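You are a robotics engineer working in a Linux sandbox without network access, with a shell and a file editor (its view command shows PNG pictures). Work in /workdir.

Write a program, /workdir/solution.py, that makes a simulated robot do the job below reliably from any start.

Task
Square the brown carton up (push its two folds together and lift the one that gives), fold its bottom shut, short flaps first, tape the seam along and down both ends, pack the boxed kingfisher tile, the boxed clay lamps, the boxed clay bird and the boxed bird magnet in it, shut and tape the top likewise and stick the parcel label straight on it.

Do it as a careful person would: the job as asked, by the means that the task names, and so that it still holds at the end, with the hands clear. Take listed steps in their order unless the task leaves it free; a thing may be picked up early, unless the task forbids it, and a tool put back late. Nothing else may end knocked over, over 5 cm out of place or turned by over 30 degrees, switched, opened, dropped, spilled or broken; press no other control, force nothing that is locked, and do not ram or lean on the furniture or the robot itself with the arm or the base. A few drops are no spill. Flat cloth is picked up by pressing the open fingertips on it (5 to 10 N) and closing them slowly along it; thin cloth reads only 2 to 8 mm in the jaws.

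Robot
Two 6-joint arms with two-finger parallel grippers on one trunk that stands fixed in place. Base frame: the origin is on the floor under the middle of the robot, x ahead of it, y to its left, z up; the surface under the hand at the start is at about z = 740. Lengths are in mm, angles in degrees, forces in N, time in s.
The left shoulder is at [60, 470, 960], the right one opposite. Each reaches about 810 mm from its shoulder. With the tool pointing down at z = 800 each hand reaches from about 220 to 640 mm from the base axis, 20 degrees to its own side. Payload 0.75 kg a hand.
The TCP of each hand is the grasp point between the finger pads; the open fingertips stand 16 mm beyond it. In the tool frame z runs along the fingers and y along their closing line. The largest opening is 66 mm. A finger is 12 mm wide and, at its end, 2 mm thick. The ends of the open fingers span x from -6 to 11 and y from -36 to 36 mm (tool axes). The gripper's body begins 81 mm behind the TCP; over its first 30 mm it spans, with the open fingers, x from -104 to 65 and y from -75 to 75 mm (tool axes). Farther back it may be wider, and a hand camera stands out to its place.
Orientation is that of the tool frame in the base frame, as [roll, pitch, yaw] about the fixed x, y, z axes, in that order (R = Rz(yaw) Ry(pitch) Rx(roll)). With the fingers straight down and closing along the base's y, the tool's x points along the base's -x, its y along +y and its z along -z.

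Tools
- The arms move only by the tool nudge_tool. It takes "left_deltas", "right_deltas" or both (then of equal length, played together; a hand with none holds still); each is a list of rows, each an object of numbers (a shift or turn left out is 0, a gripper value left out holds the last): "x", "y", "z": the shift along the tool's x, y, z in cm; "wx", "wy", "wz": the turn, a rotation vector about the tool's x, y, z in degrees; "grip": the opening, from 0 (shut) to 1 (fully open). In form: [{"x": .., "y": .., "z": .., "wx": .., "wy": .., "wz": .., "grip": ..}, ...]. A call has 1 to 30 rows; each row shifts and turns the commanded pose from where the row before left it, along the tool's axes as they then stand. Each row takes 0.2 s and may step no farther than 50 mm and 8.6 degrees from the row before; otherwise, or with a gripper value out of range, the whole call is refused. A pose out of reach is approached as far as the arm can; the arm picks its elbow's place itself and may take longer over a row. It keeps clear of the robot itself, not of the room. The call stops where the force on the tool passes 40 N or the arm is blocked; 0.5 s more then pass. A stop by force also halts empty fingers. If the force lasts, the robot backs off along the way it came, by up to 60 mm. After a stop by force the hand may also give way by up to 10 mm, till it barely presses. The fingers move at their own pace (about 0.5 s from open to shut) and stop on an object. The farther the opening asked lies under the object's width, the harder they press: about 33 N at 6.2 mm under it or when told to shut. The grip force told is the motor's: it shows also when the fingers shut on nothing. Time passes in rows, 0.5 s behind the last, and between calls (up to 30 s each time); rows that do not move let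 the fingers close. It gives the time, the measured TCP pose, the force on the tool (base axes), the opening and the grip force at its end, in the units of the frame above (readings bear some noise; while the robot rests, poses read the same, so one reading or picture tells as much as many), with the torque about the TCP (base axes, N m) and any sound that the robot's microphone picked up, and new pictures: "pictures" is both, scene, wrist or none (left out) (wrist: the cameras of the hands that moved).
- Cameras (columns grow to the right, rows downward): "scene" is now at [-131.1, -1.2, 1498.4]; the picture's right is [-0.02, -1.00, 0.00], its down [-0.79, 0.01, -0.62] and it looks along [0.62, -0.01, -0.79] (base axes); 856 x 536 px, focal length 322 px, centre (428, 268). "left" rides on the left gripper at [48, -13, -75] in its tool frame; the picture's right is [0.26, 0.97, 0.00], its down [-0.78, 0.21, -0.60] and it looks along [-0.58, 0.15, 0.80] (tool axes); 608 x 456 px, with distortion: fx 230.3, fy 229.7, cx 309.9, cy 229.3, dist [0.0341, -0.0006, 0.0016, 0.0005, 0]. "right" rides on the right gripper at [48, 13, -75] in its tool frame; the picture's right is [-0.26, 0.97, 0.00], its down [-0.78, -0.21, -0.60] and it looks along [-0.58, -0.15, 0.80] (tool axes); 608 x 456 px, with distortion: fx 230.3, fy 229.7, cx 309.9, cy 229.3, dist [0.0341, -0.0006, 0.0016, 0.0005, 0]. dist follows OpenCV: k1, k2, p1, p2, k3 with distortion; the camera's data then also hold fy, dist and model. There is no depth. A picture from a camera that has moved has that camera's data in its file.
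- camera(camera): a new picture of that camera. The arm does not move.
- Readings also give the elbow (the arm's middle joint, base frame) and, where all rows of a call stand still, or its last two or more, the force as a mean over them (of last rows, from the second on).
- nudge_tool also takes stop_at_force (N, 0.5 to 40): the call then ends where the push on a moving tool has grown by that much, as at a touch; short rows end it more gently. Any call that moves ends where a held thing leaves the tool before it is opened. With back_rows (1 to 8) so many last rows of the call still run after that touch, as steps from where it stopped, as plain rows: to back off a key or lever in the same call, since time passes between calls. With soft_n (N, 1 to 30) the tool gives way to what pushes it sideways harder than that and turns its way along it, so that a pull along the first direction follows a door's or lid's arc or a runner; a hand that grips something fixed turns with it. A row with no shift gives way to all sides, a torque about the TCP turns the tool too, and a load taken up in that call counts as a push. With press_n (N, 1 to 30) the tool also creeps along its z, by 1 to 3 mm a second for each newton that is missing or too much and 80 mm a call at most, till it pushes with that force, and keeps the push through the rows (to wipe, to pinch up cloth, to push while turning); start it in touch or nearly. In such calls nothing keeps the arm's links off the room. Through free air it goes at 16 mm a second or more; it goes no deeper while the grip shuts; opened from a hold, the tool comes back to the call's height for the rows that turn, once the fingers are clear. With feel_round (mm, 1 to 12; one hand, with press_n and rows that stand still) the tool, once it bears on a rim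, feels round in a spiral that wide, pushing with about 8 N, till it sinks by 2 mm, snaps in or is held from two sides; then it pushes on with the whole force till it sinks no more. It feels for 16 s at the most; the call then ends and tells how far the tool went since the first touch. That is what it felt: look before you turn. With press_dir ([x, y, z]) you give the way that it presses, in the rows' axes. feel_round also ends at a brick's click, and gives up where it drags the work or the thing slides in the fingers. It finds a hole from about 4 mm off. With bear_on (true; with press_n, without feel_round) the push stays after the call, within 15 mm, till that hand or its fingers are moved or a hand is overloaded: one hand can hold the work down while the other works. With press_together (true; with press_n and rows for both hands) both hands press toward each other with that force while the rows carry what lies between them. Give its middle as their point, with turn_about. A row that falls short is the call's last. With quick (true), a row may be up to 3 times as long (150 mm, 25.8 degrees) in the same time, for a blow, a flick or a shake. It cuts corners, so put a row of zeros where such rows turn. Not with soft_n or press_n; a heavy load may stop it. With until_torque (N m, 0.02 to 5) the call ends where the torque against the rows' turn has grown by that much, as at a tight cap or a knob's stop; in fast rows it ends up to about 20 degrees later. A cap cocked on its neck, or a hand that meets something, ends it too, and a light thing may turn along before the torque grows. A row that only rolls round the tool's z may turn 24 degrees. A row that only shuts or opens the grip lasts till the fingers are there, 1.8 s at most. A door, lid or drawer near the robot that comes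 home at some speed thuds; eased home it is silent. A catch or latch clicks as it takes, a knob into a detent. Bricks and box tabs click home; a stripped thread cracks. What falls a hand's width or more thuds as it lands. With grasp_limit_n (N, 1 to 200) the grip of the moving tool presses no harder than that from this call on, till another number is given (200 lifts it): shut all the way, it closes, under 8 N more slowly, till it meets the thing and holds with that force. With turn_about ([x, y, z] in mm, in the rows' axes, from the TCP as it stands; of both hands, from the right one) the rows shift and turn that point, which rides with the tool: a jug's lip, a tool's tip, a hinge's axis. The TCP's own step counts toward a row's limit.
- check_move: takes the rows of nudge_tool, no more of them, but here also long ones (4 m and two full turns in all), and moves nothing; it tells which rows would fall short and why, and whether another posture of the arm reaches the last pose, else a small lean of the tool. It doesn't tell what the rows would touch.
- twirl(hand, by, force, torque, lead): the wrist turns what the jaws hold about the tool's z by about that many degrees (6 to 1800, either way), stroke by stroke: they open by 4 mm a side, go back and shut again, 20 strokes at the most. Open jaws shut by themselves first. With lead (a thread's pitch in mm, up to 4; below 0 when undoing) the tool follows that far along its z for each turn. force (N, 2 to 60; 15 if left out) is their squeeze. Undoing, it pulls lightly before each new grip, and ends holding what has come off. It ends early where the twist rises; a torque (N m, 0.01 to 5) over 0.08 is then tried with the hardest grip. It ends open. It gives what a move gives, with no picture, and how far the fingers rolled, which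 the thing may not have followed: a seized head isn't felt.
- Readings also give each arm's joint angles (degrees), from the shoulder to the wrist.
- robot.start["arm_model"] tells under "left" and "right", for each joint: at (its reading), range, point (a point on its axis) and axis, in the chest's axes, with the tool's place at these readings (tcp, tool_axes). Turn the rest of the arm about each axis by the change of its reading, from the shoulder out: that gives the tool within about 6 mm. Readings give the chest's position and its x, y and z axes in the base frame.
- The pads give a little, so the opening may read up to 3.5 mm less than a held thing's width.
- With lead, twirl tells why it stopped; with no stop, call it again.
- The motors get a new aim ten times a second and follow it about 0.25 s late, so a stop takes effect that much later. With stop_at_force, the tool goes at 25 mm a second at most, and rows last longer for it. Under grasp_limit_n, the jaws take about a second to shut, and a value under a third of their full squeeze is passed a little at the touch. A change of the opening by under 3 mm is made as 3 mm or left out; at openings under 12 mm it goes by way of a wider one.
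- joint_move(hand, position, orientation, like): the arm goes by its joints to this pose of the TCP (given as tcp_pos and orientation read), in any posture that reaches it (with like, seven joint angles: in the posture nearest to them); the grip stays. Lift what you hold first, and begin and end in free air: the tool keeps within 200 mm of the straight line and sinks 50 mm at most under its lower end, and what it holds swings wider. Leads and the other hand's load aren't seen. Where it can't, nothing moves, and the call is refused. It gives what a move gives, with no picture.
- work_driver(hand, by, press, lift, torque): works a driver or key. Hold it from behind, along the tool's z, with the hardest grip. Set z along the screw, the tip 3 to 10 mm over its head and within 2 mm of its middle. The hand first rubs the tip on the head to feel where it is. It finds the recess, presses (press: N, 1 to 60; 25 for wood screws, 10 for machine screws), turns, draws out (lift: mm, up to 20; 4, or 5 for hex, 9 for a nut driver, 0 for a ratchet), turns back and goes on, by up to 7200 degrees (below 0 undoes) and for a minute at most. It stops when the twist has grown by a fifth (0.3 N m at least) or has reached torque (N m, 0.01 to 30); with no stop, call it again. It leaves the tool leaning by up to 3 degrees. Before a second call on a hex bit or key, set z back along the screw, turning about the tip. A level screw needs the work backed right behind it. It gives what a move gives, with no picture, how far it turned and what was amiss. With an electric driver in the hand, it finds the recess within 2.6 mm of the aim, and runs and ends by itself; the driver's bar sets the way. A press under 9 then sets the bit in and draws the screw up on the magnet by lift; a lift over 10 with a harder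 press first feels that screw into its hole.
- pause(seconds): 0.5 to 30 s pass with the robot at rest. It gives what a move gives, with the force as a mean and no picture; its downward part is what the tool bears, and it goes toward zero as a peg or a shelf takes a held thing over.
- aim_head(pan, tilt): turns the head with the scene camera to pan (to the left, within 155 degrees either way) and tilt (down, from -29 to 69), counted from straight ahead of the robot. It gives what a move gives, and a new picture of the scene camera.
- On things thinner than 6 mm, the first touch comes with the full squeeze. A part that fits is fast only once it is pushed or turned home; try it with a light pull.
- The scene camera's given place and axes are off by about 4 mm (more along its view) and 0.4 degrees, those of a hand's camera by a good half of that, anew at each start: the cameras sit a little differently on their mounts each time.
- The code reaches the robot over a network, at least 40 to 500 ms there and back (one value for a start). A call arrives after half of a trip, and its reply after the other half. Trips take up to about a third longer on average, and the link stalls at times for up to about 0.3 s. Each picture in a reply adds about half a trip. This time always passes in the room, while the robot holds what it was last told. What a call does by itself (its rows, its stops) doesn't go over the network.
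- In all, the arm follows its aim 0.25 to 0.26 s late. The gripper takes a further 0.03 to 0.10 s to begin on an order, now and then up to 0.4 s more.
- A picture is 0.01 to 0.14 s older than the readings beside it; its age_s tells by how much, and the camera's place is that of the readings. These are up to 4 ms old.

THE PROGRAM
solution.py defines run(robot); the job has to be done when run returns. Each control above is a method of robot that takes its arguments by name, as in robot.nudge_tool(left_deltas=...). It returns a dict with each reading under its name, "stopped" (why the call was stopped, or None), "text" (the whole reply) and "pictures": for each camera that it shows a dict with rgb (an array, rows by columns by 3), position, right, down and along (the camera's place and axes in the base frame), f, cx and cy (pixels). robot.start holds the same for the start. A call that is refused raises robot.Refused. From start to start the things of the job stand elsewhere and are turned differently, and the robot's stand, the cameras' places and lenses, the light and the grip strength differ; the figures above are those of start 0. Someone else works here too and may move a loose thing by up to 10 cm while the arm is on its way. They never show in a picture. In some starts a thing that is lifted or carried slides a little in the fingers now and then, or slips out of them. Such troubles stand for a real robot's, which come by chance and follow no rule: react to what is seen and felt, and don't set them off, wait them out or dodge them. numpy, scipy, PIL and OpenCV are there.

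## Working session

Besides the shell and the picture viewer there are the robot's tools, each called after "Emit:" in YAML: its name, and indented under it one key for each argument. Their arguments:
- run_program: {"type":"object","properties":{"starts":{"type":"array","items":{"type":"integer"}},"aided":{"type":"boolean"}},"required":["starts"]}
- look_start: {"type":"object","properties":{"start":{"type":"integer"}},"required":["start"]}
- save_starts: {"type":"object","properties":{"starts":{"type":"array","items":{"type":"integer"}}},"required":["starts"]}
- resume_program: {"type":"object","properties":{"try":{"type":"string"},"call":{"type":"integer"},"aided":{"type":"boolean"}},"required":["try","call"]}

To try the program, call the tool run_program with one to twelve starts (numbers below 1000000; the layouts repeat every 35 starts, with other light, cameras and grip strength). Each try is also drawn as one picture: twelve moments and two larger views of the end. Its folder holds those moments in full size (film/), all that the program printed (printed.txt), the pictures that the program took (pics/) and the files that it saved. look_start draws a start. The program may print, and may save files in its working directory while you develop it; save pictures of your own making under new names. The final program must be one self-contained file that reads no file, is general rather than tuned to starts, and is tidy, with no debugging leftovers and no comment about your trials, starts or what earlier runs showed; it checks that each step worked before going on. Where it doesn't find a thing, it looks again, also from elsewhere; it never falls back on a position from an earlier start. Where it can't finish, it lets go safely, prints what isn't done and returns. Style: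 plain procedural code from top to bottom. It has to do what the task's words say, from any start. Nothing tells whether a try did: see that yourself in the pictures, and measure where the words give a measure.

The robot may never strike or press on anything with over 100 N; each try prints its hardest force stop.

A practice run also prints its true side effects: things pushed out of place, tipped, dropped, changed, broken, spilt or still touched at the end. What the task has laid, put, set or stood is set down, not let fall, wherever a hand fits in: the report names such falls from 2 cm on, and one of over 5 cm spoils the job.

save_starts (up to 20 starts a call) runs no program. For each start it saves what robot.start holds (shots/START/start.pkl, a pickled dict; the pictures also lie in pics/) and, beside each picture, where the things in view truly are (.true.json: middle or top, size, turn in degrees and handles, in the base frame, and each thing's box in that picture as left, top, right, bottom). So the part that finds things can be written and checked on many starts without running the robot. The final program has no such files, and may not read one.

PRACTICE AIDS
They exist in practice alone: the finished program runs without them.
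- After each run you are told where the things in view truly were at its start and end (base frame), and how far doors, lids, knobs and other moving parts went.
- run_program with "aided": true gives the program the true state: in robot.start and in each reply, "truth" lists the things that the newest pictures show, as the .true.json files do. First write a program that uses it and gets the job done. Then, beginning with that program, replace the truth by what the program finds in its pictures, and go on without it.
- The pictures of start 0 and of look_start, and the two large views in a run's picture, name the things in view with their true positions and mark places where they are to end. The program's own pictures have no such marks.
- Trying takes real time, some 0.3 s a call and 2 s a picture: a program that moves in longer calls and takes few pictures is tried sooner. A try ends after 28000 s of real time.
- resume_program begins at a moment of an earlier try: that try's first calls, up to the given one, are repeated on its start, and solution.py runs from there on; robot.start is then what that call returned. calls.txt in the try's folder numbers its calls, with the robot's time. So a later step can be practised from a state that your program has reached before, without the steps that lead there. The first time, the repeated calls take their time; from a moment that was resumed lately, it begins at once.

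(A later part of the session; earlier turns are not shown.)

Emit:
run_program:
  starts: [1091,1085,1068,1070,1071,1072,1073,1074,1075,1076,1077,1079]

```text
start 1091: the program ran to its end; ended at 1125 s after 665 calls; force stops 0; side effects: none; picture: runs/114_start1091/film.png
truly, at the start (base frame, mm): brown carton middle [427.0, -9.0, 742.0], turned -101.0 degrees; boxed kingfisher tile middle [517.0, 422.0, 765.0], turned 169.0 degrees; brown carton inside top [383.0, -1.0, 818.0], turned -101.0 degrees; boxed clay lamps middle [443.0, 202.0, 767.0], turned -110.0 degrees; boxed clay bird middle [303.0, 224.0, 770.0], turned 126.0 degrees; boxed bird magnet middle [530.0, 298.0, 763.0], turned 32.0 degrees; parcel label middle [422.0, -487.0, 827.0], turned -99.0 degrees; brown carton back bottom flap middle [310.0, -139.0, 751.0], turned to 0.0 degrees (shut 90.0, open 0.0); brown carton back wall middle [398.0, -156.0, 751.0], turned to 178.0 degrees (shut 90.0, open 0.0); brown carton front bottom flap middle [340.0, 8.0, 742.0], turned to 0.0 degrees (shut 90.0, open 0.0); brown carton left bottom flap middle [350.0, 37.0, 748.0], turned to 0.0 degrees (shut 90.0, open 0.0); brown carton left wall middle [433.0, 20.0, 748.0], turned to 2.0 degrees (shut 90.0, open 0.0); brown carton back top flap middle [485.0, -174.0, 751.0], turned to 0.0 degrees (shut 90.0, open 0.0); brown carton front top flap middle [514.0, -27.0, 742.0], turned to 0.0 degrees (shut 90.0, open 0.0); brown carton left top flap middle [516.0, 3.0, 748.0], turned to 0.0 degrees (shut 90.0, open 0.0); order ware board middle [443.0, 295.0, 746.0], turned -95.0 degrees
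truly, at the end (base frame, mm): brown carton middle [436.0, -2.0, 792.0], turned -91.0 degrees; parcel label middle [323.0, 12.0, 845.0], turned -2.0 degrees; blue tape gun middle [439.0, -353.0, 781.0], turned -9.0 degrees; brown carton right top flap middle [357.0, -70.0, 839.0], turned to 89.9 degrees (shut 90.0, open 0.0); brown carton left top flap middle [360.0, 68.0, 839.0], turned to 89.9 degrees (shut 90.0, open 0.0); brown carton right wall middle [356.0, -108.0, 792.0], turned to 89.7 degrees (shut 90.0, open 0.0); brown carton left wall middle [361.0, 106.0, 792.0], turned to 89.7 degrees (shut 90.0, open 0.0); order ware board middle [443.0, 295.0, 746.0], turned -95.0 degrees; label feeder middle [448.0, -491.0, 789.0], turned -99.0 degrees; packing ware board middle [428.0, -421.0, 746.0], turned -99.0 degrees; brown carton back top flap middle [320.0, 0.0, 843.0], turned to 90.2 degrees (shut 90.0, open 0.0); brown carton front top flap middle [397.0, -1.0, 843.0], turned to 90.2 degrees (shut 90.0, open 0.0); brown carton back wall middle [282.0, 0.0, 792.0], turned to 90.3 degrees (shut 90.0, open 0.0)
truly, parts that move: brown carton back bottom flap turns from 90 (shut) to 0 (open) degrees: 0 at the start, -1.4 to 90.3 on the way, 90.1 at the end; brown carton back wall turns from 90 (shut) to 0 (open) degrees: 178 at the start, 45 to 178 on the way, 90.3 at the end; brown carton front bottom flap turns from 90 (shut) to 0 (open) degrees: 0 at the start, -2.3 to 90.3 on the way, 90 at the end; brown carton left bottom flap turns from 90 (shut) to 0 (open) degrees: 0 at the start, -0.9 to 140.6 on the way, 89.8 at the end; brown carton left wall turns from 90 (shut) to 0 (open) degrees: 2 at the start, 2 to 135 on the way, 89.7 at the end; brown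 carton back top flap turns from 90 (shut) to 0 (open) degrees: 0 at the start, -95.6 to 90.3 on the way, 90.2 at the end; brown carton front top flap turns from 90 (shut) to 0 (open) degrees: 0 at the start, -90.4 to 90.3 on the way, 90.2 at the end; brown carton left top flap turns from 90 (shut) to 0 (open) degrees: 0 at the start, -70.6 to 141.6 on the way, 89.9 at the end

start 1085: the program ran to its end; ended at 1228 s after 700 calls; force stops 0; side effects: none; picture: runs/114_start1085/film.png
truly, at the start (base frame, mm): brown carton middle [466.0, 71.0, 742.0], turned -82.0 degrees; boxed kingfisher tile middle [572.0, 309.0, 765.0], turned 146.0 degrees; brown carton inside top [422.0, 64.0, 818.0], turned -82.0 degrees; boxed clay lamps middle [358.0, 320.0, 767.0], turned 78.0 degrees; boxed clay bird middle [467.0, 449.0, 770.0], turned 152.0 degrees; boxed bird magnet middle [559.0, 403.0, 763.0], turned 101.0 degrees; parcel label middle [482.0, -431.0, 827.0], turned -93.0 degrees; brown carton back bottom flap middle [399.0, -90.0, 751.0], turned to 0.0 degrees (shut 90.0, open 0.0); order ware board middle [487.0, 341.0, 746.0], turned -93.0 degrees; brown carton front bottom flap middle [378.0, 58.0, 742.0], turned to 0.0 degrees (shut 90.0, open 0.0); brown carton left bottom flap middle [378.0, 89.0, 748.0], turned to 0.0 degrees (shut 90.0, open 0.0); brown carton back wall middle [487.0, -78.0, 751.0], turned to 178.0 degrees (shut 90.0, open 0.0); brown carton left wall middle [462.0, 100.0, 748.0], turned to 2.0 degrees (shut 90.0, open 0.0); brown carton back top flap middle [575.0, -66.0, 751.0], turned to 0.0 degrees (shut 90.0, open 0.0); brown carton front top flap middle [554.0, 83.0, 742.0], turned to 0.0 degrees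 (shut 90.0, open 0.0); brown carton left top flap middle [546.0, 112.0, 748.0], turned to 0.0 degrees (shut 90.0, open 0.0)
truly, at the end (base frame, mm): brown carton middle [436.0, 16.0, 792.0], turned -92.0 degrees; parcel label middle [328.0, 15.0, 845.0], turned 2.0 degrees; brown carton right top flap middle [356.0, -52.0, 839.0], turned to 90.0 degrees (shut 90.0, open 0.0); brown carton left top flap middle [362.0, 85.0, 839.0], turned to 90.0 degrees (shut 90.0, open 0.0); brown carton right wall middle [356.0, -91.0, 792.0], turned to 88.1 degrees (shut 90.0, open 0.0); brown carton left wall middle [362.0, 123.0, 792.0], turned to 88.1 degrees (shut 90.0, open 0.0); blue tape gun middle [485.0, -295.0, 781.0], turned -3.0 degrees; order ware board middle [487.0, 341.0, 746.0], turned -93.0 degrees; label feeder middle [508.0, -432.0, 789.0], turned -93.0 degrees; packing ware board middle [480.0, -365.0, 746.0], turned -93.0 degrees; brown carton back top flap middle [321.0, 15.0, 843.0], turned to 90.3 degrees (shut 90.0, open 0.0); brown carton front top flap middle [398.0, 17.0, 843.0], turned to 90.3 degrees (shut 90.0, open 0.0); brown carton back wall middle [282.0, 16.0, 792.0], turned to 91.9 degrees (shut 90.0, open 0.0)
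truly, parts that move: brown carton back bottom flap turns from 90 (shut) to 0 (open) degrees: 0 at the start, -0.7 to 90.3 on the way, 90.1 at the end; brown carton front bottom flap turns from 90 (shut) to 0 (open) degrees: 0 at the start, -1.2 to 90.3 on the way, 90 at the end; brown carton left bottom flap turns from 90 (shut) to 0 (open) degrees: 0 at the start, -0.3 to 148.5 on the way, 89.7 at the end; brown carton back wall turns from 90 (shut) to 0 (open) degrees: 178 at the start, 45 to 178 on the way, 91.9 at the end; brown carton left wall turns from 90 (shut) to 0 (open) degrees: 2 at the start, 2 to 135 on the way, 88.1 at the end; brown carton back top flap turns from 90 (shut) to 0 (open) degrees: 0 at the start, -100 to 90.3 on the way, 90.3 at the end; brown carton front top flap turns from 90 (shut) to 0 (open) degrees: 0 at the start, -101.2 to 90.3 on the way, 90.3 at the end; brown carton left top flap turns from 90 (shut) to 0 (open) degrees: 0 at the start, -76.9 to 145.2 on the way, 90 at the end

start 1068: the program ran to its end; ended at 1091 s after 671 calls; force stops 0; side effects: none; picture: runs/114_start1068/film.png
truly, at the start (base frame, mm): brown carton middle [454.0, 181.0, 742.0], turned -92.0 degrees; boxed kingfisher tile middle [348.0, 451.0, 765.0], turned 124.0 degrees; brown carton inside top [409.0, 182.0, 818.0], turned -92.0 degrees; boxed clay lamps middle [545.0, 406.0, 767.0], turned -23.0 degrees; boxed clay bird middle [455.0, 508.0, 770.0], turned -83.0 degrees; boxed bird magnet middle [625.0, 521.0, 763.0], turned 43.0 degrees; parcel label middle [477.0, -335.0, 827.0], turned -95.0 degrees; brown carton back bottom flap middle [359.0, 34.0, 751.0], turned to 0.0 degrees (shut 90.0, open 0.0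); brown carton back wall middle [448.0, 31.0, 751.0], turned to 178.0 degrees (shut 90.0, open 0.0); brown carton back top flap middle [537.0, 27.0, 751.0], turned to 0.0 degrees (shut 90.0, open 0.0); brown carton front bottom flap middle [365.0, 184.0, 742.0], turned to 0.0 degrees (shut 90.0, open 0.0); brown carton left bottom flap middle [370.0, 214.0, 748.0], turned to 0.0 degrees (shut 90.0, open 0.0); blue tape gun middle [482.0, -202.0, 781.0], turned -5.0 degrees; brown carton left wall middle [455.0, 211.0, 748.0], turned to 2.0 degrees (shut 90.0, open 0.0); brown carton front top flap middle [542.0, 177.0, 742.0], turned to 0.0 degrees (shut 90.0, open 0.0); brown carton left top flap middle [540.0, 207.0, 748.0], turned to 0.0 degrees (shut 90.0, open 0.0)
truly, at the end (base frame, mm): brown carton middle [432.0, 28.0, 792.0], turned -91.0 degrees; parcel label middle [323.0, 25.0, 845.0], turned 1.0 degrees; brown carton right top flap middle [354.0, -41.0, 839.0], turned to 90.0 degrees (shut 90.0, open 0.0); brown carton left top flap middle [357.0, 96.0, 839.0], turned to 90.0 degrees (shut 90.0, open 0.0); brown carton left wall middle [356.0, 135.0, 792.0], turned to 88.9 degrees (shut 90.0, open 0.0); brown carton right wall middle [354.0, -79.0, 792.0], turned to 88.9 degrees (shut 90.0, open 0.0); label feeder middle [503.0, -337.0, 789.0], turned -95.0 degrees; blue tape gun middle [487.0, -201.0, 781.0], turned -4.0 degrees; packing ware board middle [478.0, -269.0, 746.0], turned -95.0 degrees; brown carton back top flap middle [317.0, 27.0, 843.0], turned to 90.2 degrees (shut 90.0, open 0.0); brown carton front top flap middle [394.0, 29.0, 843.0], turned to 90.3 degrees (shut 90.0, open 0.0); order ware board middle [488.0, 445.0, 746.0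], turned -93.0 degrees; brown carton back wall middle [278.0, 27.0, 792.0], turned to 91.1 degrees (shut 90.0, open 0.0)
truly, parts that move: brown carton back bottom flap turns from 90 (shut) to 0 (open) degrees: 0 at the start, -6.1 to 90.3 on the way, 90.1 at the end; brown carton back wall turns from 90 (shut) to 0 (open) degrees: 178 at the start, 45 to 178 on the way, 91.1 at the end; brown carton back top flap turns from 90 (shut) to 0 (open) degrees: 0 at the start, -105.4 to 90.3 on the way, 90.2 at the end; brown carton front bottom flap turns from 90 (shut) to 0 (open) degrees: 0 at the start, -1 to 90.3 on the way, 90.1 at the end; brown carton left bottom flap turns from 90 (shut) to 0 (open) degrees: 0 at the start, -0.2 to 146.6 on the way, 89.8 at the end; brown carton left wall turns from 90 (shut) to 0 (open) degrees: 2 at the start, 2 to 135 on the way, 88.9 at the end; brown carton front top flap turns from 90 (shut) to 0 (open) degrees: 0 at the start, -100.8 to 90.3 on the way, 90.3 at the end; brown carton left top flap turns from 90 (shut) to 0 (open) degrees: 0 at the start, -77.2 to 145.3 on the way, 90 at the end

start 1070: the program ran to its end; ended at 1113 s after 685 calls; force stops 0; side effects: none; picture: runs/114_start1070/film.png
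truly, at the start (base frame, mm): brown carton middle [435.0, 39.0, 742.0], turned -90.0 degrees; boxed kingfisher tile middle [308.0, 312.0, 765.0], turned -141.0 degrees; brown carton inside top [390.0, 39.0, 818.0], turned -90.0 degrees; boxed clay lamps middle [560.0, 248.0, 767.0], turned 108.0 degrees; boxed clay bird middle [417.0, 471.0, 770.0], turned 171.0 degrees; boxed bird magnet middle [464.0, 335.0, 763.0], turned -168.0 degrees; parcel label middle [438.0, -433.0, 827.0], turned -86.0 degrees; order ware board middle [422.0, 345.0, 746.0], turned -86.0 degrees; brown carton left wall middle [435.0, 69.0, 748.0], turned to 2.0 degrees (shut 90.0, open 0.0); brown carton left bottom flap middle [350.0, 69.0, 748.0], turned to 0.0 degrees (shut 90.0, open 0.0); brown carton back bottom flap middle [346.0, -111.0, 751.0], turned to 0.0 degrees (shut 90.0, open 0.0); brown carton left top flap middle [520.0, 69.0, 748.0], turned to 0.0 degrees (shut 90.0, open 0.0); brown carton front bottom flap middle [346.0, 39.0, 742.0], turned to 0.0 degrees (shut 90.0, open 0.0); brown carton front top flap middle [523.0, 39.0, 742.0], turned to 0.0 degrees (shut 90.0, open 0.0); brown carton back wall middle [434.0, -111.0, 751.0], turned to 178.0 degrees (shut 90.0, open 0.0); brown carton back top flap middle [523.0, -111.0, 751.0], turned to 0.0 degrees (shut 90.0, open 0.0)
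truly, at the end (base frame, mm): brown carton middle [438.0, 17.0, 792.0], turned -90.0 degrees; parcel label middle [327.0, 10.0, 846.0], turned 1.0 degrees; blue tape gun middle [424.0, -300.0, 781.0], turned 4.0 degrees; brown carton right top flap middle [361.0, -53.0, 839.0], turned to 90.0 degrees (shut 90.0, open 0.0); brown carton left top flap middle [362.0, 85.0, 839.0], turned to 90.0 degrees (shut 90.0, open 0.0); brown carton right wall middle [361.0, -91.0, 792.0], turned to 89.1 degrees (shut 90.0, open 0.0); order ware board middle [422.0, 345.0, 746.0], turned -86.0 degrees; brown carton left wall middle [361.0, 123.0, 792.0], turned to 89.1 degrees (shut 90.0, open 0.0); label feeder middle [464.0, -431.0, 789.0], turned -86.0 degrees; packing ware board middle [429.0, -367.0, 746.0], turned -86.0 degrees; brown carton back top flap middle [322.0, 15.0, 843.0], turned to 90.2 degrees (shut 90.0, open 0.0); brown carton front top flap middle [400.0, 17.0, 843.0], turned to 90.3 degrees (shut 90.0, open 0.0); brown carton back wall middle [284.0, 15.0, 792.0], turned to 90.9 degrees (shut 90.0, open 0.0)
truly, parts that move: brown carton left wall turns from 90 (shut) to 0 (open) degrees: 2 at the start, 2 to 135 on the way, 89.1 at the end; brown carton left bottom flap turns from 90 (shut) to 0 (open) degrees: 0 at the start, -0.4 to 143.2 on the way, 89.7 at the end; brown carton back bottom flap turns from 90 (shut) to 0 (open) degrees: 0 at the start, -2.4 to 90.3 on the way, 90 at the end; brown carton left top flap turns from 90 (shut) to 0 (open) degrees: 0 at the start, -75.1 to 144.7 on the way, 90 at the end; brown carton front bottom flap turns from 90 (shut) to 0 (open) degrees: 0 at the start, -0.4 to 90.3 on the way, 90 at the end; brown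 carton front top flap turns from 90 (shut) to 0 (open) degrees: 0 at the start, -96 to 90.3 on the way, 90.3 at the end; brown carton back wall turns from 90 (shut) to 0 (open) degrees: 178 at the start, 45 to 178 on the way, 90.9 at the end; brown carton back top flap turns from 90 (shut) to 0 (open) degrees: 0 at the start, -98.7 to 90.3 on the way, 90.2 at the end

start 1071: the program ran to its end; ended at 1119 s after 684 calls; force stops 0; side effects: none; picture: runs/114_start1071/film.png
truly, at the start (base frame, mm): brown carton middle [484.0, 43.0, 742.0], turned -93.0 degrees; boxed kingfisher tile middle [618.0, 317.0, 765.0], turned -116.0 degrees; brown carton inside top [439.0, 45.0, 818.0], turned -93.0 degrees; boxed clay lamps middle [507.0, 236.0, 767.0], turned -136.0 degrees; boxed clay bird middle [371.0, 388.0, 770.0], turned 18.0 degrees; boxed bird magnet middle [467.0, 391.0, 763.0], turned -22.0 degrees; parcel label middle [467.0, -425.0, 827.0], turned -98.0 degrees; brown carton back bottom flap middle [388.0, -103.0, 751.0], turned to 0.0 degrees (shut 90.0, open 0.0); order ware board middle [482.0, 335.0, 746.0], turned -86.0 degrees; brown carton back wall middle [476.0, -107.0, 751.0], turned to 178.0 degrees (shut 90.0, open 0.0); brown carton front bottom flap middle [395.0, 47.0, 742.0], turned to 0.0 degrees (shut 90.0, open 0.0); brown carton left bottom flap middle [400.0, 77.0, 748.0], turned to 0.0 degrees (shut 90.0, open 0.0); brown carton left wall middle [485.0, 73.0, 748.0], turned to 2.0 degrees (shut 90.0, open 0.0); brown carton back top flap middle [565.0, -111.0, 751.0], turned to 0.0 degrees (shut 90.0, open 0.0); blue tape gun middle [479.0, -293.0, 781.0], turned -8.0 degrees; brown carton front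 top flap middle [572.0, 39.0, 742.0], turned to 0.0 degrees (shut 90.0, open 0.0)
truly, at the end (base frame, mm): brown carton middle [445.0, 14.0, 792.0], turned -91.0 degrees; parcel label middle [338.0, 9.0, 845.0], turned -1.0 degrees; brown carton right top flap middle [366.0, -55.0, 839.0], turned to 90.0 degrees (shut 90.0, open 0.0); brown carton left top flap middle [370.0, 83.0, 839.0], turned to 90.3 degrees (shut 90.0, open 0.0); brown carton right wall middle [366.0, -93.0, 792.0], turned to 88.9 degrees (shut 90.0, open 0.0); brown carton left wall middle [370.0, 121.0, 792.0], turned to 88.9 degrees (shut 90.0, open 0.0); blue tape gun middle [489.0, -290.0, 781.0], turned -5.0 degrees; order ware board middle [482.0, 335.0, 746.0], turned -86.0 degrees; label feeder middle [494.0, -429.0, 789.0], turned -98.0 degrees; packing ware board middle [472.0, -359.0, 746.0], turned -98.0 degrees; brown carton back top flap middle [330.0, 13.0, 843.0], turned to 90.3 degrees (shut 90.0, open 0.0); brown carton front top flap middle [407.0, 14.0, 843.0], turned to 90.3 degrees (shut 90.0, open 0.0); brown carton back wall middle [291.0, 14.0, 792.0], turned to 91.1 degrees (shut 90.0, open 0.0)
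truly, parts that move: brown carton back bottom flap turns from 90 (shut) to 0 (open) degrees: 0 at the start, -0.8 to 90.3 on the way, 90.1 at the end; brown carton back wall turns from 90 (shut) to 0 (open) degrees: 178 at the start, 45 to 178 on the way, 91.1 at the end; brown carton front bottom flap turns from 90 (shut) to 0 (open) degrees: 0 at the start, 0 to 90.3 on the way, 90 at the end; brown carton left bottom flap turns from 90 (shut) to 0 (open) degrees: 0 at the start, 0 to 146.9 on the way, 89.7 at the end; brown carton left wall turns from 90 (shut) to 0 (open) degrees: 2 at the start, 2 to 135 on the way, 88.9 at the end; brown carton back top flap turns from 90 (shut) to 0 (open) degrees: 0 at the start, -101.8 to 90.4 on the way, 90.3 at the end; brown carton front top flap turns from 90 (shut) to 0 (open) degrees: 0 at the start, -101.3 to 90.4 on the way, 90.3 at the end; brown carton right bottom flap turns from 90 (shut) to 0 (open) degrees: -0 at the start, -0 to 143.2 on the way, 89.7 at the end

start 1072: the program ran to its end; ended at 1156 s after 686 calls; force stops 0; side effects: none; picture: runs/114_start1072/film.png
truly, at the start (base frame, mm): brown carton middle [470.0, 60.0, 742.0], turned -95.0 degrees; boxed kingfisher tile middle [358.0, 271.0, 765.0], turned 28.0 degrees; brown carton inside top [426.0, 64.0, 818.0], turned -95.0 degrees; boxed clay lamps middle [506.0, 239.0, 767.0], turned -54.0 degrees; boxed clay bird middle [589.0, 359.0, 770.0], turned -71.0 degrees; boxed bird magnet middle [563.0, 451.0, 763.0], turned 21.0 degrees; parcel label middle [496.0, -409.0, 827.0], turned -92.0 degrees; brown carton back bottom flap middle [368.0, -81.0, 751.0], turned to 0.0 degrees (shut 90.0, open 0.0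); brown carton back wall middle [456.0, -89.0, 751.0], turned to 178.0 degrees (shut 90.0, open 0.0); brown carton front bottom flap middle [382.0, 68.0, 742.0], turned to 0.0 degrees (shut 90.0, open 0.0); brown carton left bottom flap middle [388.0, 98.0, 748.0], turned to 0.0 degrees (shut 90.0, open 0.0); brown carton left wall middle [473.0, 90.0, 748.0], turned to 2.0 degrees (shut 90.0, open 0.0); brown carton back top flap middle [544.0, -97.0, 751.0], turned to 0.0 degrees (shut 90.0, open 0.0); brown carton front top flap middle [558.0, 52.0, 742.0], turned to 0.0 degrees (shut 90.0, open 0.0); blue tape gun middle [494.0, -277.0, 781.0], turned -2.0 degrees; brown carton left top flap middle [557.0, 82.0, 748.0], turned to 0.0 degrees (shut 90.0, open 0.0)
truly, at the end (base frame, mm): brown carton middle [435.0, 19.0, 792.0], turned -90.0 degrees; parcel label middle [322.0, 18.0, 845.0], turned 6.0 degrees; brown carton right top flap middle [357.0, -50.0, 839.0], turned to 90.0 degrees (shut 90.0, open 0.0); brown carton left top flap middle [359.0, 87.0, 839.0], turned to 90.0 degrees (shut 90.0, open 0.0); brown carton right wall middle [357.0, -89.0, 792.0], turned to 88.9 degrees (shut 90.0, open 0.0); brown carton left wall middle [358.0, 125.0, 792.0], turned to 88.9 degrees (shut 90.0, open 0.0); blue tape gun middle [489.0, -278.0, 781.0], turned -2.0 degrees; order ware board middle [478.0, 333.0, 746.0], turned -89.0 degrees; label feeder middle [522.0, -410.0, 789.0], turned -92.0 degrees; brown carton back top flap middle [319.0, 17.0, 843.0], turned to 90.2 degrees (shut 90.0, open 0.0); packing ware board middle [493.0, -343.0, 746.0], turned -92.0 degrees; brown carton front top flap middle [396.0, 19.0, 843.0], turned to 90.3 degrees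 (shut 90.0, open 0.0); brown carton back wall middle [281.0, 17.0, 792.0], turned to 91.1 degrees (shut 90.0, open 0.0)
truly, parts that move: brown carton back bottom flap turns from 90 (shut) to 0 (open) degrees: 0 at the start, -0.8 to 90.3 on the way, 90.1 at the end; brown carton back wall turns from 90 (shut) to 0 (open) degrees: 178 at the start, 45 to 178 on the way, 91.1 at the end; brown carton front bottom flap turns from 90 (shut) to 0 (open) degrees: 0 at the start, 0 to 90.3 on the way, 90 at the end; brown carton left bottom flap turns from 90 (shut) to 0 (open) degrees: 0 at the start, 0 to 145 on the way, 89.7 at the end; brown carton left wall turns from 90 (shut) to 0 (open) degrees: 2 at the start, 2 to 135 on the way, 88.9 at the end; brown carton back top flap turns from 90 (shut) to 0 (open) degrees: 0 at the start, -100.4 to 90.3 on the way, 90.2 at the end; brown carton front top flap turns from 90 (shut) to 0 (open) degrees: 0 at the start, -97.3 to 90.3 on the way, 90.3 at the end; brown carton left top flap turns from 90 (shut) to 0 (open) degrees: 0 at the start, -75.9 to 144.1 on the way, 90 at the end

start 1073: the program ran to its end; ended at 1171 s after 671 calls; force stops 0; side effects: none; picture: runs/114_start1073/film.png
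truly, at the start (base frame, mm): brown carton middle [474.0, 65.0, 742.0], turned -103.0 degrees; boxed kingfisher tile middle [341.0, 292.0, 765.0], turned -152.0 degrees; brown carton inside top [431.0, 75.0, 818.0], turned -103.0 degrees; boxed clay lamps middle [572.0, 274.0, 767.0], turned 13.0 degrees; boxed clay bird middle [600.0, 386.0, 770.0], turned 56.0 degrees; boxed bird magnet middle [499.0, 474.0, 763.0], turned -96.0 degrees; parcel label middle [468.0, -424.0, 827.0], turned -97.0 degrees; brown carton back bottom flap middle [354.0, -62.0, 751.0], turned to 0.0 degrees (shut 90.0, open 0.0); brown carton back wall middle [441.0, -81.0, 751.0], turned to 178.0 degrees (shut 90.0, open 0.0); brown carton front bottom flap middle [388.0, 84.0, 742.0], turned to 0.0 degrees (shut 90.0, open 0.0); brown carton left bottom flap middle [398.0, 113.0, 748.0], turned to 0.0 degrees (shut 90.0, open 0.0); brown carton left wall middle [481.0, 94.0, 748.0], turned to 2.0 degrees (shut 90.0, open 0.0); brown carton back top flap middle [528.0, -101.0, 751.0], turned to 0.0 degrees (shut 90.0, open 0.0); order ware board middle [457.0, 349.0, 746.0], turned -95.0 degrees; brown carton front top flap middle [561.0, 45.0, 742.0], turned to 0.0 degrees (shut 90.0, open 0.0); brown carton left top flap middle [564.0, 75.0, 748.0], turned to 0.0 degrees (shut 90.0, open 0.0)
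truly, at the end (base frame, mm): brown carton middle [436.0, 16.0, 792.0], turned -91.0 degrees; parcel label middle [326.0, 9.0, 846.0], turned 1.0 degrees; brown carton right top flap middle [358.0, -54.0, 839.0], turned to 90.0 degrees (shut 90.0, open 0.0); brown carton left top flap middle [361.0, 84.0, 839.0], turned to 90.0 degrees (shut 90.0, open 0.0); brown carton right wall middle [358.0, -92.0, 792.0], turned to 88.8 degrees (shut 90.0, open 0.0); blue tape gun middle [475.0, -292.0, 781.0], turned -7.0 degrees; brown carton left wall middle [361.0, 122.0, 792.0], turned to 88.8 degrees (shut 90.0, open 0.0); order ware board middle [457.0, 349.0, 746.0], turned -95.0 degrees; label feeder middle [493.0, -427.0, 789.0], turned -97.0 degrees; packing ware board middle [471.0, -358.0, 746.0], turned -97.0 degrees; brown carton back top flap middle [321.0, 14.0, 843.0], turned to 90.2 degrees (shut 90.0, open 0.0); brown carton front top flap middle [398.0, 16.0, 843.0], turned to 90.3 degrees (shut 90.0, open 0.0); brown carton back wall middle [283.0, 15.0, 792.0], turned to 91.2 degrees (shut 90.0, open 0.0)
truly, parts that move: brown carton back bottom flap turns from 90 (shut) to 0 (open) degrees: 0 at the start, -1.3 to 90.3 on the way, 90.1 at the end; brown carton back wall turns from 90 (shut) to 0 (open) degrees: 178 at the start, 45 to 178 on the way, 91.2 at the end; brown carton front bottom flap turns from 90 (shut) to 0 (open) degrees: 0 at the start, -0.4 to 90.3 on the way, 90 at the end; brown carton left bottom flap turns from 90 (shut) to 0 (open) degrees: 0 at the start, -0.8 to 148.2 on the way, 89.7 at the end; brown carton left wall turns from 90 (shut) to 0 (open) degrees: 2 at the start, 2 to 135 on the way, 88.8 at the end; brown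 carton back top flap turns from 90 (shut) to 0 (open) degrees: 0 at the start, -101.1 to 90.3 on the way, 90.2 at the end; brown carton front top flap turns from 90 (shut) to 0 (open) degrees: 0 at the start, -97.2 to 90.3 on the way, 90.3 at the end; brown carton left top flap turns from 90 (shut) to 0 (open) degrees: 0 at the start, -76.4 to 144.3 on the way, 90 at the end

start 1074: the program ran to its end; ended at 1413 s after 693 calls; force stops 0; side effects: none; picture: runs/114_start1074/film.png
truly, at the start (base frame, mm): brown carton middle [399.0, 105.0, 742.0], turned -90.0 degrees; boxed kingfisher tile middle [487.0, 459.0, 765.0], turned -128.0 degrees; brown carton inside top [355.0, 105.0, 818.0], turned -90.0 degrees; boxed clay lamps middle [404.0, 279.0, 767.0], turned -29.0 degrees; boxed clay bird middle [311.0, 377.0, 770.0], turned 122.0 degrees; boxed bird magnet middle [291.0, 459.0, 763.0], turned -167.0 degrees; parcel label middle [422.0, -358.0, 827.0], turned -90.0 degrees; brown carton back bottom flap middle [311.0, -45.0, 751.0], turned to 0.0 degrees (shut 90.0, open 0.0); brown carton front bottom flap middle [310.0, 105.0, 742.0], turned to 0.0 degrees (shut 90.0, open 0.0); brown carton left bottom flap middle [314.0, 135.0, 748.0], turned to 0.0 degrees (shut 90.0, open 0.0); brown carton back wall middle [399.0, -45.0, 751.0], turned to 178.0 degrees (shut 90.0, open 0.0); brown carton left wall middle [399.0, 135.0, 748.0], turned to 2.0 degrees (shut 90.0, open 0.0); brown carton back top flap middle [488.0, -45.0, 751.0], turned to 0.0 degrees (shut 90.0, open 0.0); brown carton front top flap middle [488.0, 105.0, 742.0], turned to 0.0 degrees (shut 90.0, open 0.0); brown carton left top flap middle [484.0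, 135.0, 748.0], turned to 0.0 degrees (shut 90.0, open 0.0); order ware board middle [426.0, 387.0, 746.0], turned -92.0 degrees
truly, at the end (base frame, mm): brown carton middle [430.0, 16.0, 792.0], turned -91.0 degrees; parcel label middle [318.0, 18.0, 845.0], turned 1.0 degrees; label feeder middle [451.0, -358.0, 789.0], turned -90.0 degrees; blue tape gun middle [418.0, -226.0, 781.0], turned 0.0 degrees; brown carton left top flap middle [355.0, 86.0, 839.0], turned to 89.9 degrees (shut 90.0, open 0.0); brown carton right top flap middle [352.0, -52.0, 839.0], turned to 89.9 degrees (shut 90.0, open 0.0); brown carton left wall middle [355.0, 124.0, 792.0], turned to 89.8 degrees (shut 90.0, open 0.0); brown carton right wall middle [351.0, -90.0, 792.0], turned to 89.8 degrees (shut 90.0, open 0.0); packing ware board middle [420.0, -292.0, 746.0], turned -90.0 degrees; order ware board middle [426.0, 387.0, 746.0], turned -92.0 degrees; brown carton back top flap middle [315.0, 18.0, 843.0], turned to 90.2 degrees (shut 90.0, open 0.0); brown carton front top flap middle [392.0, 16.0, 843.0], turned to 90.2 degrees (shut 90.0, open 0.0); brown carton back wall middle [277.0, 18.0, 792.0], turned to 90.2 degrees (shut 90.0, open 0.0)
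truly, parts that move: brown carton back bottom flap turns from 90 (shut) to 0 (open) degrees: 0 at the start, -1.6 to 90.3 on the way, 90.1 at the end; brown carton front bottom flap turns from 90 (shut) to 0 (open) degrees: 0 at the start, 0 to 90.3 on the way, 90 at the end; brown carton left bottom flap turns from 90 (shut) to 0 (open) degrees: 0 at the start, 0 to 145.9 on the way, 89.7 at the end; brown carton back wall turns from 90 (shut) to 0 (open) degrees: 178 at the start, 45 to 178 on the way, 90.2 at the end; brown carton left wall turns from 90 (shut) to 0 (open) degrees: 2 at the start, 2 to 135 on the way, 89.8 at the end; brown carton back top flap turns from 90 (shut) to 0 (open) degrees: 0 at the start, -102 to 90.3 on the way, 90.2 at the end; brown carton front top flap turns from 90 (shut) to 0 (open) degrees: 0 at the start, -98.6 to 90.3 on the way, 90.2 at the end; brown carton left top flap turns from 90 (shut) to 0 (open) degrees: 0 at the start, -77 to 144.3 on the way, 89.9 at the end

start 1075: the program ran to its end; ended at 1237 s after 679 calls; force stops 0; side effects: none; picture: runs/114_start1075/film.png
truly, at the start (base frame, mm): brown carton middle [416.0, 165.0, 742.0], turned -89.0 degrees; boxed kingfisher tile middle [315.0, 350.0, 765.0], turned -107.0 degrees; brown carton inside top [371.0, 164.0, 818.0], turned -89.0 degrees; boxed clay lamps middle [566.0, 423.0, 767.0], turned 108.0 degrees; boxed clay bird middle [470.0, 556.0, 770.0], turned -173.0 degrees; boxed bird magnet middle [450.0, 366.0, 763.0], turned -69.0 degrees; parcel label middle [424.0, -332.0, 827.0], turned -96.0 degrees; brown carton back bottom flap middle [331.0, 13.0, 751.0], turned to 0.0 degrees (shut 90.0, open 0.0);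 brown carton back wall middle [419.0, 15.0, 751.0], turned to 178.0 degrees (shut 90.0, open 0.0); brown carton front bottom flap middle [327.0, 163.0, 742.0], turned to 0.0 degrees (shut 90.0, open 0.0); brown carton left bottom flap middle [330.0, 193.0, 748.0], turned to 0.0 degrees (shut 90.0, open 0.0); brown carton back top flap middle [508.0, 18.0, 751.0], turned to 0.0 degrees (shut 90.0, open 0.0); order ware board middle [432.0, 445.0, 746.0], turned -83.0 degrees; brown carton left wall middle [415.0, 195.0, 748.0], turned to 2.0 degrees (shut 90.0, open 0.0); blue tape gun middle [431.0, -200.0, 781.0], turned -6.0 degrees; brown carton front top flap middle [505.0, 168.0, 742.0], turned to 0.0 degrees (shut 90.0, open 0.0)
truly, at the end (base frame, mm): brown carton middle [434.0, 19.0, 792.0], turned -92.0 degrees; parcel label middle [320.0, 15.0, 845.0], turned 4.0 degrees; label feeder middle [449.0, -334.0, 789.0], turned -96.0 degrees; brown carton left top flap middle [359.0, 88.0, 839.0], turned to 90.0 degrees (shut 90.0, open 0.0); brown carton right top flap middle [354.0, -49.0, 839.0], turned to 90.0 degrees (shut 90.0, open 0.0); blue tape gun middle [431.0, -200.0, 781.0], turned -5.0 degrees; brown carton left wall middle [360.0, 126.0, 792.0], turned to 88.8 degrees (shut 90.0, open 0.0); brown carton right wall middle [354.0, -87.0, 792.0], turned to 88.8 degrees (shut 90.0, open 0.0); packing ware board middle [425.0, -266.0, 746.0], turned -96.0 degrees; order ware board middle [432.0, 445.0, 746.0], turned -83.0 degrees; brown carton back top flap middle [318.0, 19.0, 843.0], turned to 90.2 degrees (shut 90.0, open 0.0); brown carton front top flap middle [395.0, 20.0, 843.0], turned to 90.3 degrees (shut 90.0, open 0.0); brown carton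 back wall middle [280.0, 20.0, 792.0], turned to 91.2 degrees (shut 90.0, open 0.0)
truly, parts that move: brown carton back bottom flap turns from 90 (shut) to 0 (open) degrees: 0 at the start, -3.6 to 90.3 on the way, 90.1 at the end; brown carton back wall turns from 90 (shut) to 0 (open) degrees: 178 at the start, 45 to 178 on the way, 91.2 at the end; brown carton front bottom flap turns from 90 (shut) to 0 (open) degrees: 0 at the start, -1.8 to 90.3 on the way, 90 at the end; brown carton left bottom flap turns from 90 (shut) to 0 (open) degrees: 0 at the start, 0 to 149.4 on the way, 89.7 at the end; brown carton back top flap turns from 90 (shut) to 0 (open) degrees: 0 at the start, -102.1 to 90.3 on the way, 90.2 at the end; brown carton left wall turns from 90 (shut) to 0 (open) degrees: 2 at the start, 2 to 135 on the way, 88.8 at the end; brown carton front top flap turns from 90 (shut) to 0 (open) degrees: 0 at the start, -101.5 to 90.4 on the way, 90.3 at the end; brown carton left top flap turns from 90 (shut) to 0 (open) degrees: 0 at the start, -76.7 to 145.1 on the way, 90 at the end

start 1076: the program ran to its end; ended at 1258 s after 670 calls; force stops 0; side effects: none; picture: runs/114_start1076/film.png
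truly, at the start (base frame, mm): brown carton middle [468.0, 175.0, 742.0], turned -78.0 degrees; boxed kingfisher tile middle [349.0, 509.0, 765.0], turned -8.0 degrees; brown carton inside top [425.0, 166.0, 818.0], turned -78.0 degrees; boxed clay lamps middle [574.0, 376.0, 767.0], turned -5.0 degrees; boxed clay bird middle [437.0, 447.0, 770.0], turned 166.0 degrees; boxed bird magnet middle [343.0, 385.0, 763.0], turned 41.0 degrees; parcel label middle [465.0, -308.0, 827.0], turned -91.0 degrees; order ware board middle [481.0, 451.0, 746.0], turned -93.0 degrees; brown carton back bottom flap middle [412.0, 11.0, 751.0], turned to 0.0 degrees (shut 90.0, open 0.0); brown carton front bottom flap middle [381.0, 157.0, 742.0], turned to 0.0 degrees (shut 90.0, open 0.0); brown carton back wall middle [499.0, 28.0, 751.0], turned to 178.0 degrees (shut 90.0, open 0.0); brown carton left bottom flap middle [379.0, 188.0, 748.0], turned to 0.0 degrees (shut 90.0, open 0.0); blue tape gun middle [460.0, -175.0, 781.0], turned -1.0 degrees; brown carton left wall middle [462.0, 205.0, 748.0], turned to 2.0 degrees (shut 90.0, open 0.0); brown carton left top flap middle [546.0, 222.0, 748.0], turned to 0.0 degrees (shut 90.0, open 0.0); packing ware board middle [461.0, -242.0, 746.0], turned -91.0 degrees
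truly, at the end (base frame, mm): brown carton middle [433.0, 19.0, 792.0], turned -92.0 degrees; parcel label middle [323.0, 8.0, 846.0], turned 0.0 degrees; brown carton right top flap middle [353.0, -49.0, 839.0], turned to 90.0 degrees (shut 90.0, open 0.0); label feeder middle [490.0, -308.0, 789.0], turned -91.0 degrees; brown carton left top flap middle [360.0, 88.0, 839.0], turned to 90.3 degrees (shut 90.0, open 0.0); brown carton right wall middle [352.0, -87.0, 792.0], turned to 88.3 degrees (shut 90.0, open 0.0); brown carton left wall middle [360.0, 126.0, 792.0], turned to 88.3 degrees (shut 90.0, open 0.0); blue tape gun middle [464.0, -173.0, 781.0], turned 0.0 degrees; packing ware board middle [461.0, -242.0, 746.0], turned -91.0 degrees; brown carton back top flap middle [318.0, 19.0, 843.0], turned to 90.3 degrees (shut 90.0, open 0.0); brown carton front top flap middle [395.0, 20.0, 843.0], turned to 90.3 degrees (shut 90.0, open 0.0); order ware board middle [481.0, 451.0, 746.0], turned -93.0 degrees; brown carton back wall middle [280.0, 20.0, 792.0], turned to 91.7 degrees (shut 90.0, open 0.0)
truly, parts that move: brown carton back bottom flap turns from 90 (shut) to 0 (open) degrees: 0 at the start, -3.3 to 90.3 on the way, 90 at the end; brown carton front bottom flap turns from 90 (shut) to 0 (open) degrees: 0 at the start, 0 to 90.3 on the way, 90 at the end; brown carton back wall turns from 90 (shut) to 0 (open) degrees: 178 at the start, 45 to 178 on the way, 91.7 at the end; brown carton left bottom flap turns from 90 (shut) to 0 (open) degrees: 0 at the start, -0.5 to 149.8 on the way, 89.7 at the end; brown carton left wall turns from 90 (shut) to 0 (open) degrees: 2 at the start, 2 to 135 on the way, 88.3 at the end; brown carton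 left top flap turns from 90 (shut) to 0 (open) degrees: 0 at the start, -79.3 to 149 on the way, 90.3 at the end; brown carton front top flap turns from 90 (shut) to 0 (open) degrees: 0 at the start, -104.8 to 90.4 on the way, 90.3 at the end; brown carton right bottom flap turns from 90 (shut) to 0 (open) degrees: -0 at the start, -0 to 144.2 on the way, 89.7 at the end

start 1077: the program ran to its end; ended at 1142 s after 664 calls; force stops 0; side effects: none; picture: runs/114_start1077/film.png
truly, at the start (base frame, mm): brown carton middle [431.0, 168.0, 742.0], turned -96.0 degrees; boxed kingfisher tile middle [311.0, 381.0, 765.0], turned -3.0 degrees; brown carton inside top [386.0, 173.0, 818.0], turned -96.0 degrees; boxed clay lamps middle [513.0, 347.0, 767.0], turned 78.0 degrees; boxed clay bird middle [318.0, 476.0, 770.0], turned -165.0 degrees; boxed bird magnet middle [528.0, 447.0, 763.0], turned -2.0 degrees; parcel label middle [449.0, -319.0, 827.0], turned -79.0 degrees; brown carton back bottom flap middle [326.0, 29.0, 751.0], turned to 0.0 degrees (shut 90.0, open 0.0); brown carton back wall middle [415.0, 19.0, 751.0], turned to 178.0 degrees (shut 90.0, open 0.0); brown carton front bottom flap middle [342.0, 178.0, 742.0], turned to 0.0 degrees (shut 90.0, open 0.0); brown carton left bottom flap middle [349.0, 207.0, 748.0], turned to 0.0 degrees (shut 90.0, open 0.0); brown carton left wall middle [434.0, 198.0, 748.0], turned to 2.0 degrees (shut 90.0, open 0.0); brown carton back top flap middle [503.0, 10.0, 751.0], turned to 0.0 degrees (shut 90.0, open 0.0); order ware board middle [410.0, 440.0, 746.0], turned -86.0 degrees; blue tape gun middle [418.0, -190.0, 781.0], turned 11.0 degrees; brown carton front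 top flap middle [519.0, 159.0, 742.0], turned to 0.0 degrees (shut 90.0, open 0.0)
truly, at the end (base frame, mm): brown carton middle [434.0, 17.0, 792.0], turned -91.0 degrees; parcel label middle [325.0, 20.0, 845.0], turned -1.0 degrees; label feeder middle [474.0, -314.0, 789.0], turned -79.0 degrees; brown carton right top flap middle [356.0, -51.0, 839.0], turned to 90.0 degrees (shut 90.0, open 0.0); brown carton left top flap middle [358.0, 86.0, 839.0], turned to 90.0 degrees (shut 90.0, open 0.0); blue tape gun middle [428.0, -187.0, 781.0], turned 13.0 degrees; brown carton right wall middle [356.0, -90.0, 792.0], turned to 89.8 degrees (shut 90.0, open 0.0); brown carton left wall middle [358.0, 124.0, 792.0], turned to 89.8 degrees (shut 90.0, open 0.0); packing ware board middle [432.0, -255.0, 746.0], turned -79.0 degrees; order ware board middle [410.0, 440.0, 746.0], turned -86.0 degrees; brown carton back top flap middle [318.0, 17.0, 843.0], turned to 90.2 degrees (shut 90.0, open 0.0); brown carton front top flap middle [395.0, 17.0, 843.0], turned to 90.3 degrees (shut 90.0, open 0.0); brown carton back wall middle [280.0, 18.0, 792.0], turned to 90.2 degrees (shut 90.0, open 0.0)
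truly, parts that move: brown carton back bottom flap turns from 90 (shut) to 0 (open) degrees: 0 at the start, -5.6 to 90.3 on the way, 90.1 at the end; brown carton back wall turns from 90 (shut) to 0 (open) degrees: 178 at the start, 45 to 178 on the way, 90.2 at the end; brown carton front bottom flap turns from 90 (shut) to 0 (open) degrees: 0 at the start, 0 to 90.3 on the way, 90 at the end; brown carton left bottom flap turns from 90 (shut) to 0 (open) degrees: 0 at the start, -2 to 146.2 on the way, 89.7 at the end; brown carton left wall turns from 90 (shut) to 0 (open) degrees: 2 at the start, 2 to 135 on the way, 89.8 at the end; brown carton back top flap turns from 90 (shut) to 0 (open) degrees: 0 at the start, -98.9 to 90.3 on the way, 90.2 at the end; brown carton front top flap turns from 90 (shut) to 0 (open) degrees: 0 at the start, -96.8 to 90.3 on the way, 90.3 at the end; brown carton left top flap turns from 90 (shut) to 0 (open) degrees: 0 at the start, -75 to 143.7 on the way, 90 at the end

start 1079: the program ran to its end; ended at 1332 s after 731 calls; force stops 0; side effects: none; picture: runs/114_start1079/film.png
truly, at the start (base frame, mm): brown carton middle [470.0, 53.0, 742.0], turned -103.0 degrees; boxed kingfisher tile middle [405.0, 220.0, 765.0], turned -162.0 degrees; brown carton inside top [426.0, 63.0, 818.0], turned -103.0 degrees; boxed clay lamps middle [342.0, 377.0, 767.0], turned 176.0 degrees; boxed clay bird middle [589.0, 397.0, 770.0], turned 57.0 degrees; boxed bird magnet middle [479.0, 445.0, 763.0], turned 133.0 degrees; parcel label middle [480.0, -433.0, 827.0], turned -96.0 degrees; order ware board middle [473.0, 324.0, 746.0], turned -93.0 degrees; brown carton back bottom flap middle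 [350.0, -73.0, 751.0], turned to 0.0 degrees (shut 90.0, open 0.0); brown carton left bottom flap middle [394.0, 101.0, 748.0], turned to 0.0 degrees (shut 90.0, open 0.0); brown carton back wall middle [436.0, -93.0, 751.0], turned to 178.0 degrees (shut 90.0, open 0.0); brown carton front bottom flap middle [383.0, 73.0, 742.0], turned to 0.0 degrees (shut 90.0, open 0.0); brown carton left wall middle [476.0, 82.0, 748.0], turned to 2.0 degrees (shut 90.0, open 0.0); brown carton back top flap middle [523.0, -113.0, 751.0], turned to 0.0 degrees (shut 90.0, open 0.0); brown carton left top flap middle [559.0, 63.0, 748.0], turned to 0.0 degrees (shut 90.0, open 0.0); brown carton front top flap middle [556.0, 33.0, 742.0], turned to 0.0 degrees (shut 90.0, open 0.0)
truly, at the end (base frame, mm): brown carton middle [438.0, 13.0, 792.0], turned -91.0 degrees; parcel label middle [326.0, 7.0, 845.0], turned -1.0 degrees; brown carton left top flap middle [363.0, 83.0, 839.0], turned to 89.9 degrees (shut 90.0, open 0.0); brown carton right top flap middle [360.0, -55.0, 839.0], turned to 89.9 degrees (shut 90.0, open 0.0); brown carton left wall middle [363.0, 121.0, 792.0], turned to 89.6 degrees (shut 90.0, open 0.0); brown carton right wall middle [359.0, -93.0, 792.0], turned to 89.6 degrees (shut 90.0, open 0.0); blue tape gun middle [484.0, -301.0, 781.0], turned -5.0 degrees; order ware board middle [473.0, 325.0, 746.0], turned -93.0 degrees; label feeder middle [506.0, -436.0, 789.0], turned -96.0 degrees; packing ware board middle [482.0, -367.0, 746.0], turned -96.0 degrees; brown carton back top flap middle [323.0, 14.0, 843.0], turned to 90.2 degrees (shut 90.0, open 0.0); brown carton front top flap middle [400.0, 13.0, 843.0], turned to 90.2 degrees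 (shut 90.0, open 0.0); brown carton back wall middle [284.0, 15.0, 792.0], turned to 90.4 degrees (shut 90.0, open 0.0)
truly, parts that move: brown carton back bottom flap turns from 90 (shut) to 0 (open) degrees: 0 at the start, -1.2 to 90.3 on the way, 90.1 at the end; brown carton left bottom flap turns from 90 (shut) to 0 (open) degrees: 0 at the start, -0.8 to 145.3 on the way, 89.7 at the end; brown carton back wall turns from 90 (shut) to 0 (open) degrees: 178 at the start, 45 to 178 on the way, 90.4 at the end; brown carton front bottom flap turns from 90 (shut) to 0 (open) degrees: 0 at the start, -0.1 to 90.3 on the way, 90 at the end; brown carton left wall turns from 90 (shut) to 0 (open) degrees: 2 at the start, 2 to 135 on the way, 89.6 at the end; brown carton back top flap turns from 90 (shut) to 0 (open) degrees: 0 at the start, -98.4 to 90.3 on the way, 90.2 at the end; brown carton left top flap turns from 90 (shut) to 0 (open) degrees: 0 at the start, -74.3 to 143 on the way, 89.9 at the end; brown carton front top flap turns from 90 (shut) to 0 (open) degrees: 0 at the start, -93.5 to 90.3 on the way, 90.2 at the end
```

```bash
cd /workdir && cmp solution.py tmp/solution_114.py && echo same; for d in runs/114_*; do echo "$d: $(cat $d/printed.txt)"; done; cat tmp/sheet.py
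```

```text
same
runs/114_start1068: 
runs/114_start1070: 
runs/114_start1071: 
runs/114_start1072: 
runs/114_start1073: 
runs/114_start1074: 
runs/114_start1075: 
runs/114_start1076: 
runs/114_start1077: 
runs/114_start1079: 
runs/114_start1085: 
runs/114_start1091: 
# usage: sheet.py out run...  : per run packed carton, final top, left end, right end
import sys,glob,json,cv2,numpy as np,re
def load(f):
    d=json.load(open(f[:-3]+'json'));return cv2.imread(f),d
def virt(f,p,half,size=250,gain=True):
    im,d=load(f);eye=np.array(d['position']);A=np.column_stack([d['right'],d['down'],d['along']])
    z=np.array(p,float)-eye;dist=np.linalg.norm(z);z/=dist;x=np.cross(z,[0,0,1.]);x/=np.linalg.norm(x);y=np.cross(z,x)
    u,v=np.meshgrid(*[np.linspace(-1,1,size)*half/dist]*2);L=(z+u[...,None]*x+v[...,None]*y)@A
    a,b=L[...,0]/L[...,2],L[...,1]/L[...,2];k=d.get('dist',[0]*5);r=a*a+b*b;g=1+k[0]*r+k[1]*r*r
    o=cv2.remap(im,(a*g*d['f']+d['cx']).astype('f4'),(b*g*d.get('fy',d['f'])+d['cy']).astype('f4'),cv2.INTER_CUBIC)
    return (255*(o/255.)**0.7).astype('u1') if gain else o
rows=[]
for run in sys.argv[2:]:
    F=lambda c:sorted(glob.glob('/workdir/runs/%s/pics/*_%s.png'%(run,c)),key=lambda f:int(f.split('/')[-1].split('_')[0]))
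    S=F('scene');best=None
    def count(f):
        h=cv2.cvtColor(virt(f,[360,10,770],95,120,False),cv2.COLOR_BGR2HSV).astype(int);H,s,v=h[...,0]*2,h[...,1],h[...,2]
        return min(((H>155)&(H<195)&(s>45)).sum(),(((H<15)|(H>345))&(s>90)&(v>60)).sum(),((H>46)&(H<62)&(s>150)).sum()*2)
    good=[f for f in S[len(S)//3:] if count(f)>25];packed=good[-1] if good else S[-1]
    # the last look at the goods: first picture of the last group that shows three colours
    tiles=[virt(good[-2] if len(good)>1 else packed,[360,15,790],150),virt(S[-1],[358,20,830],150),virt(F('left')[-1],[358,125,800],135),virt(F('right')[-1],[358,-90,800],135)]
    cv2.putText(tiles[0],run.split('start')[1],(4,20),0,.7,(255,0,255),2);rows.append(np.hstack(tiles))
cv2.imwrite(sys.argv[1],np.vstack(rows))
```

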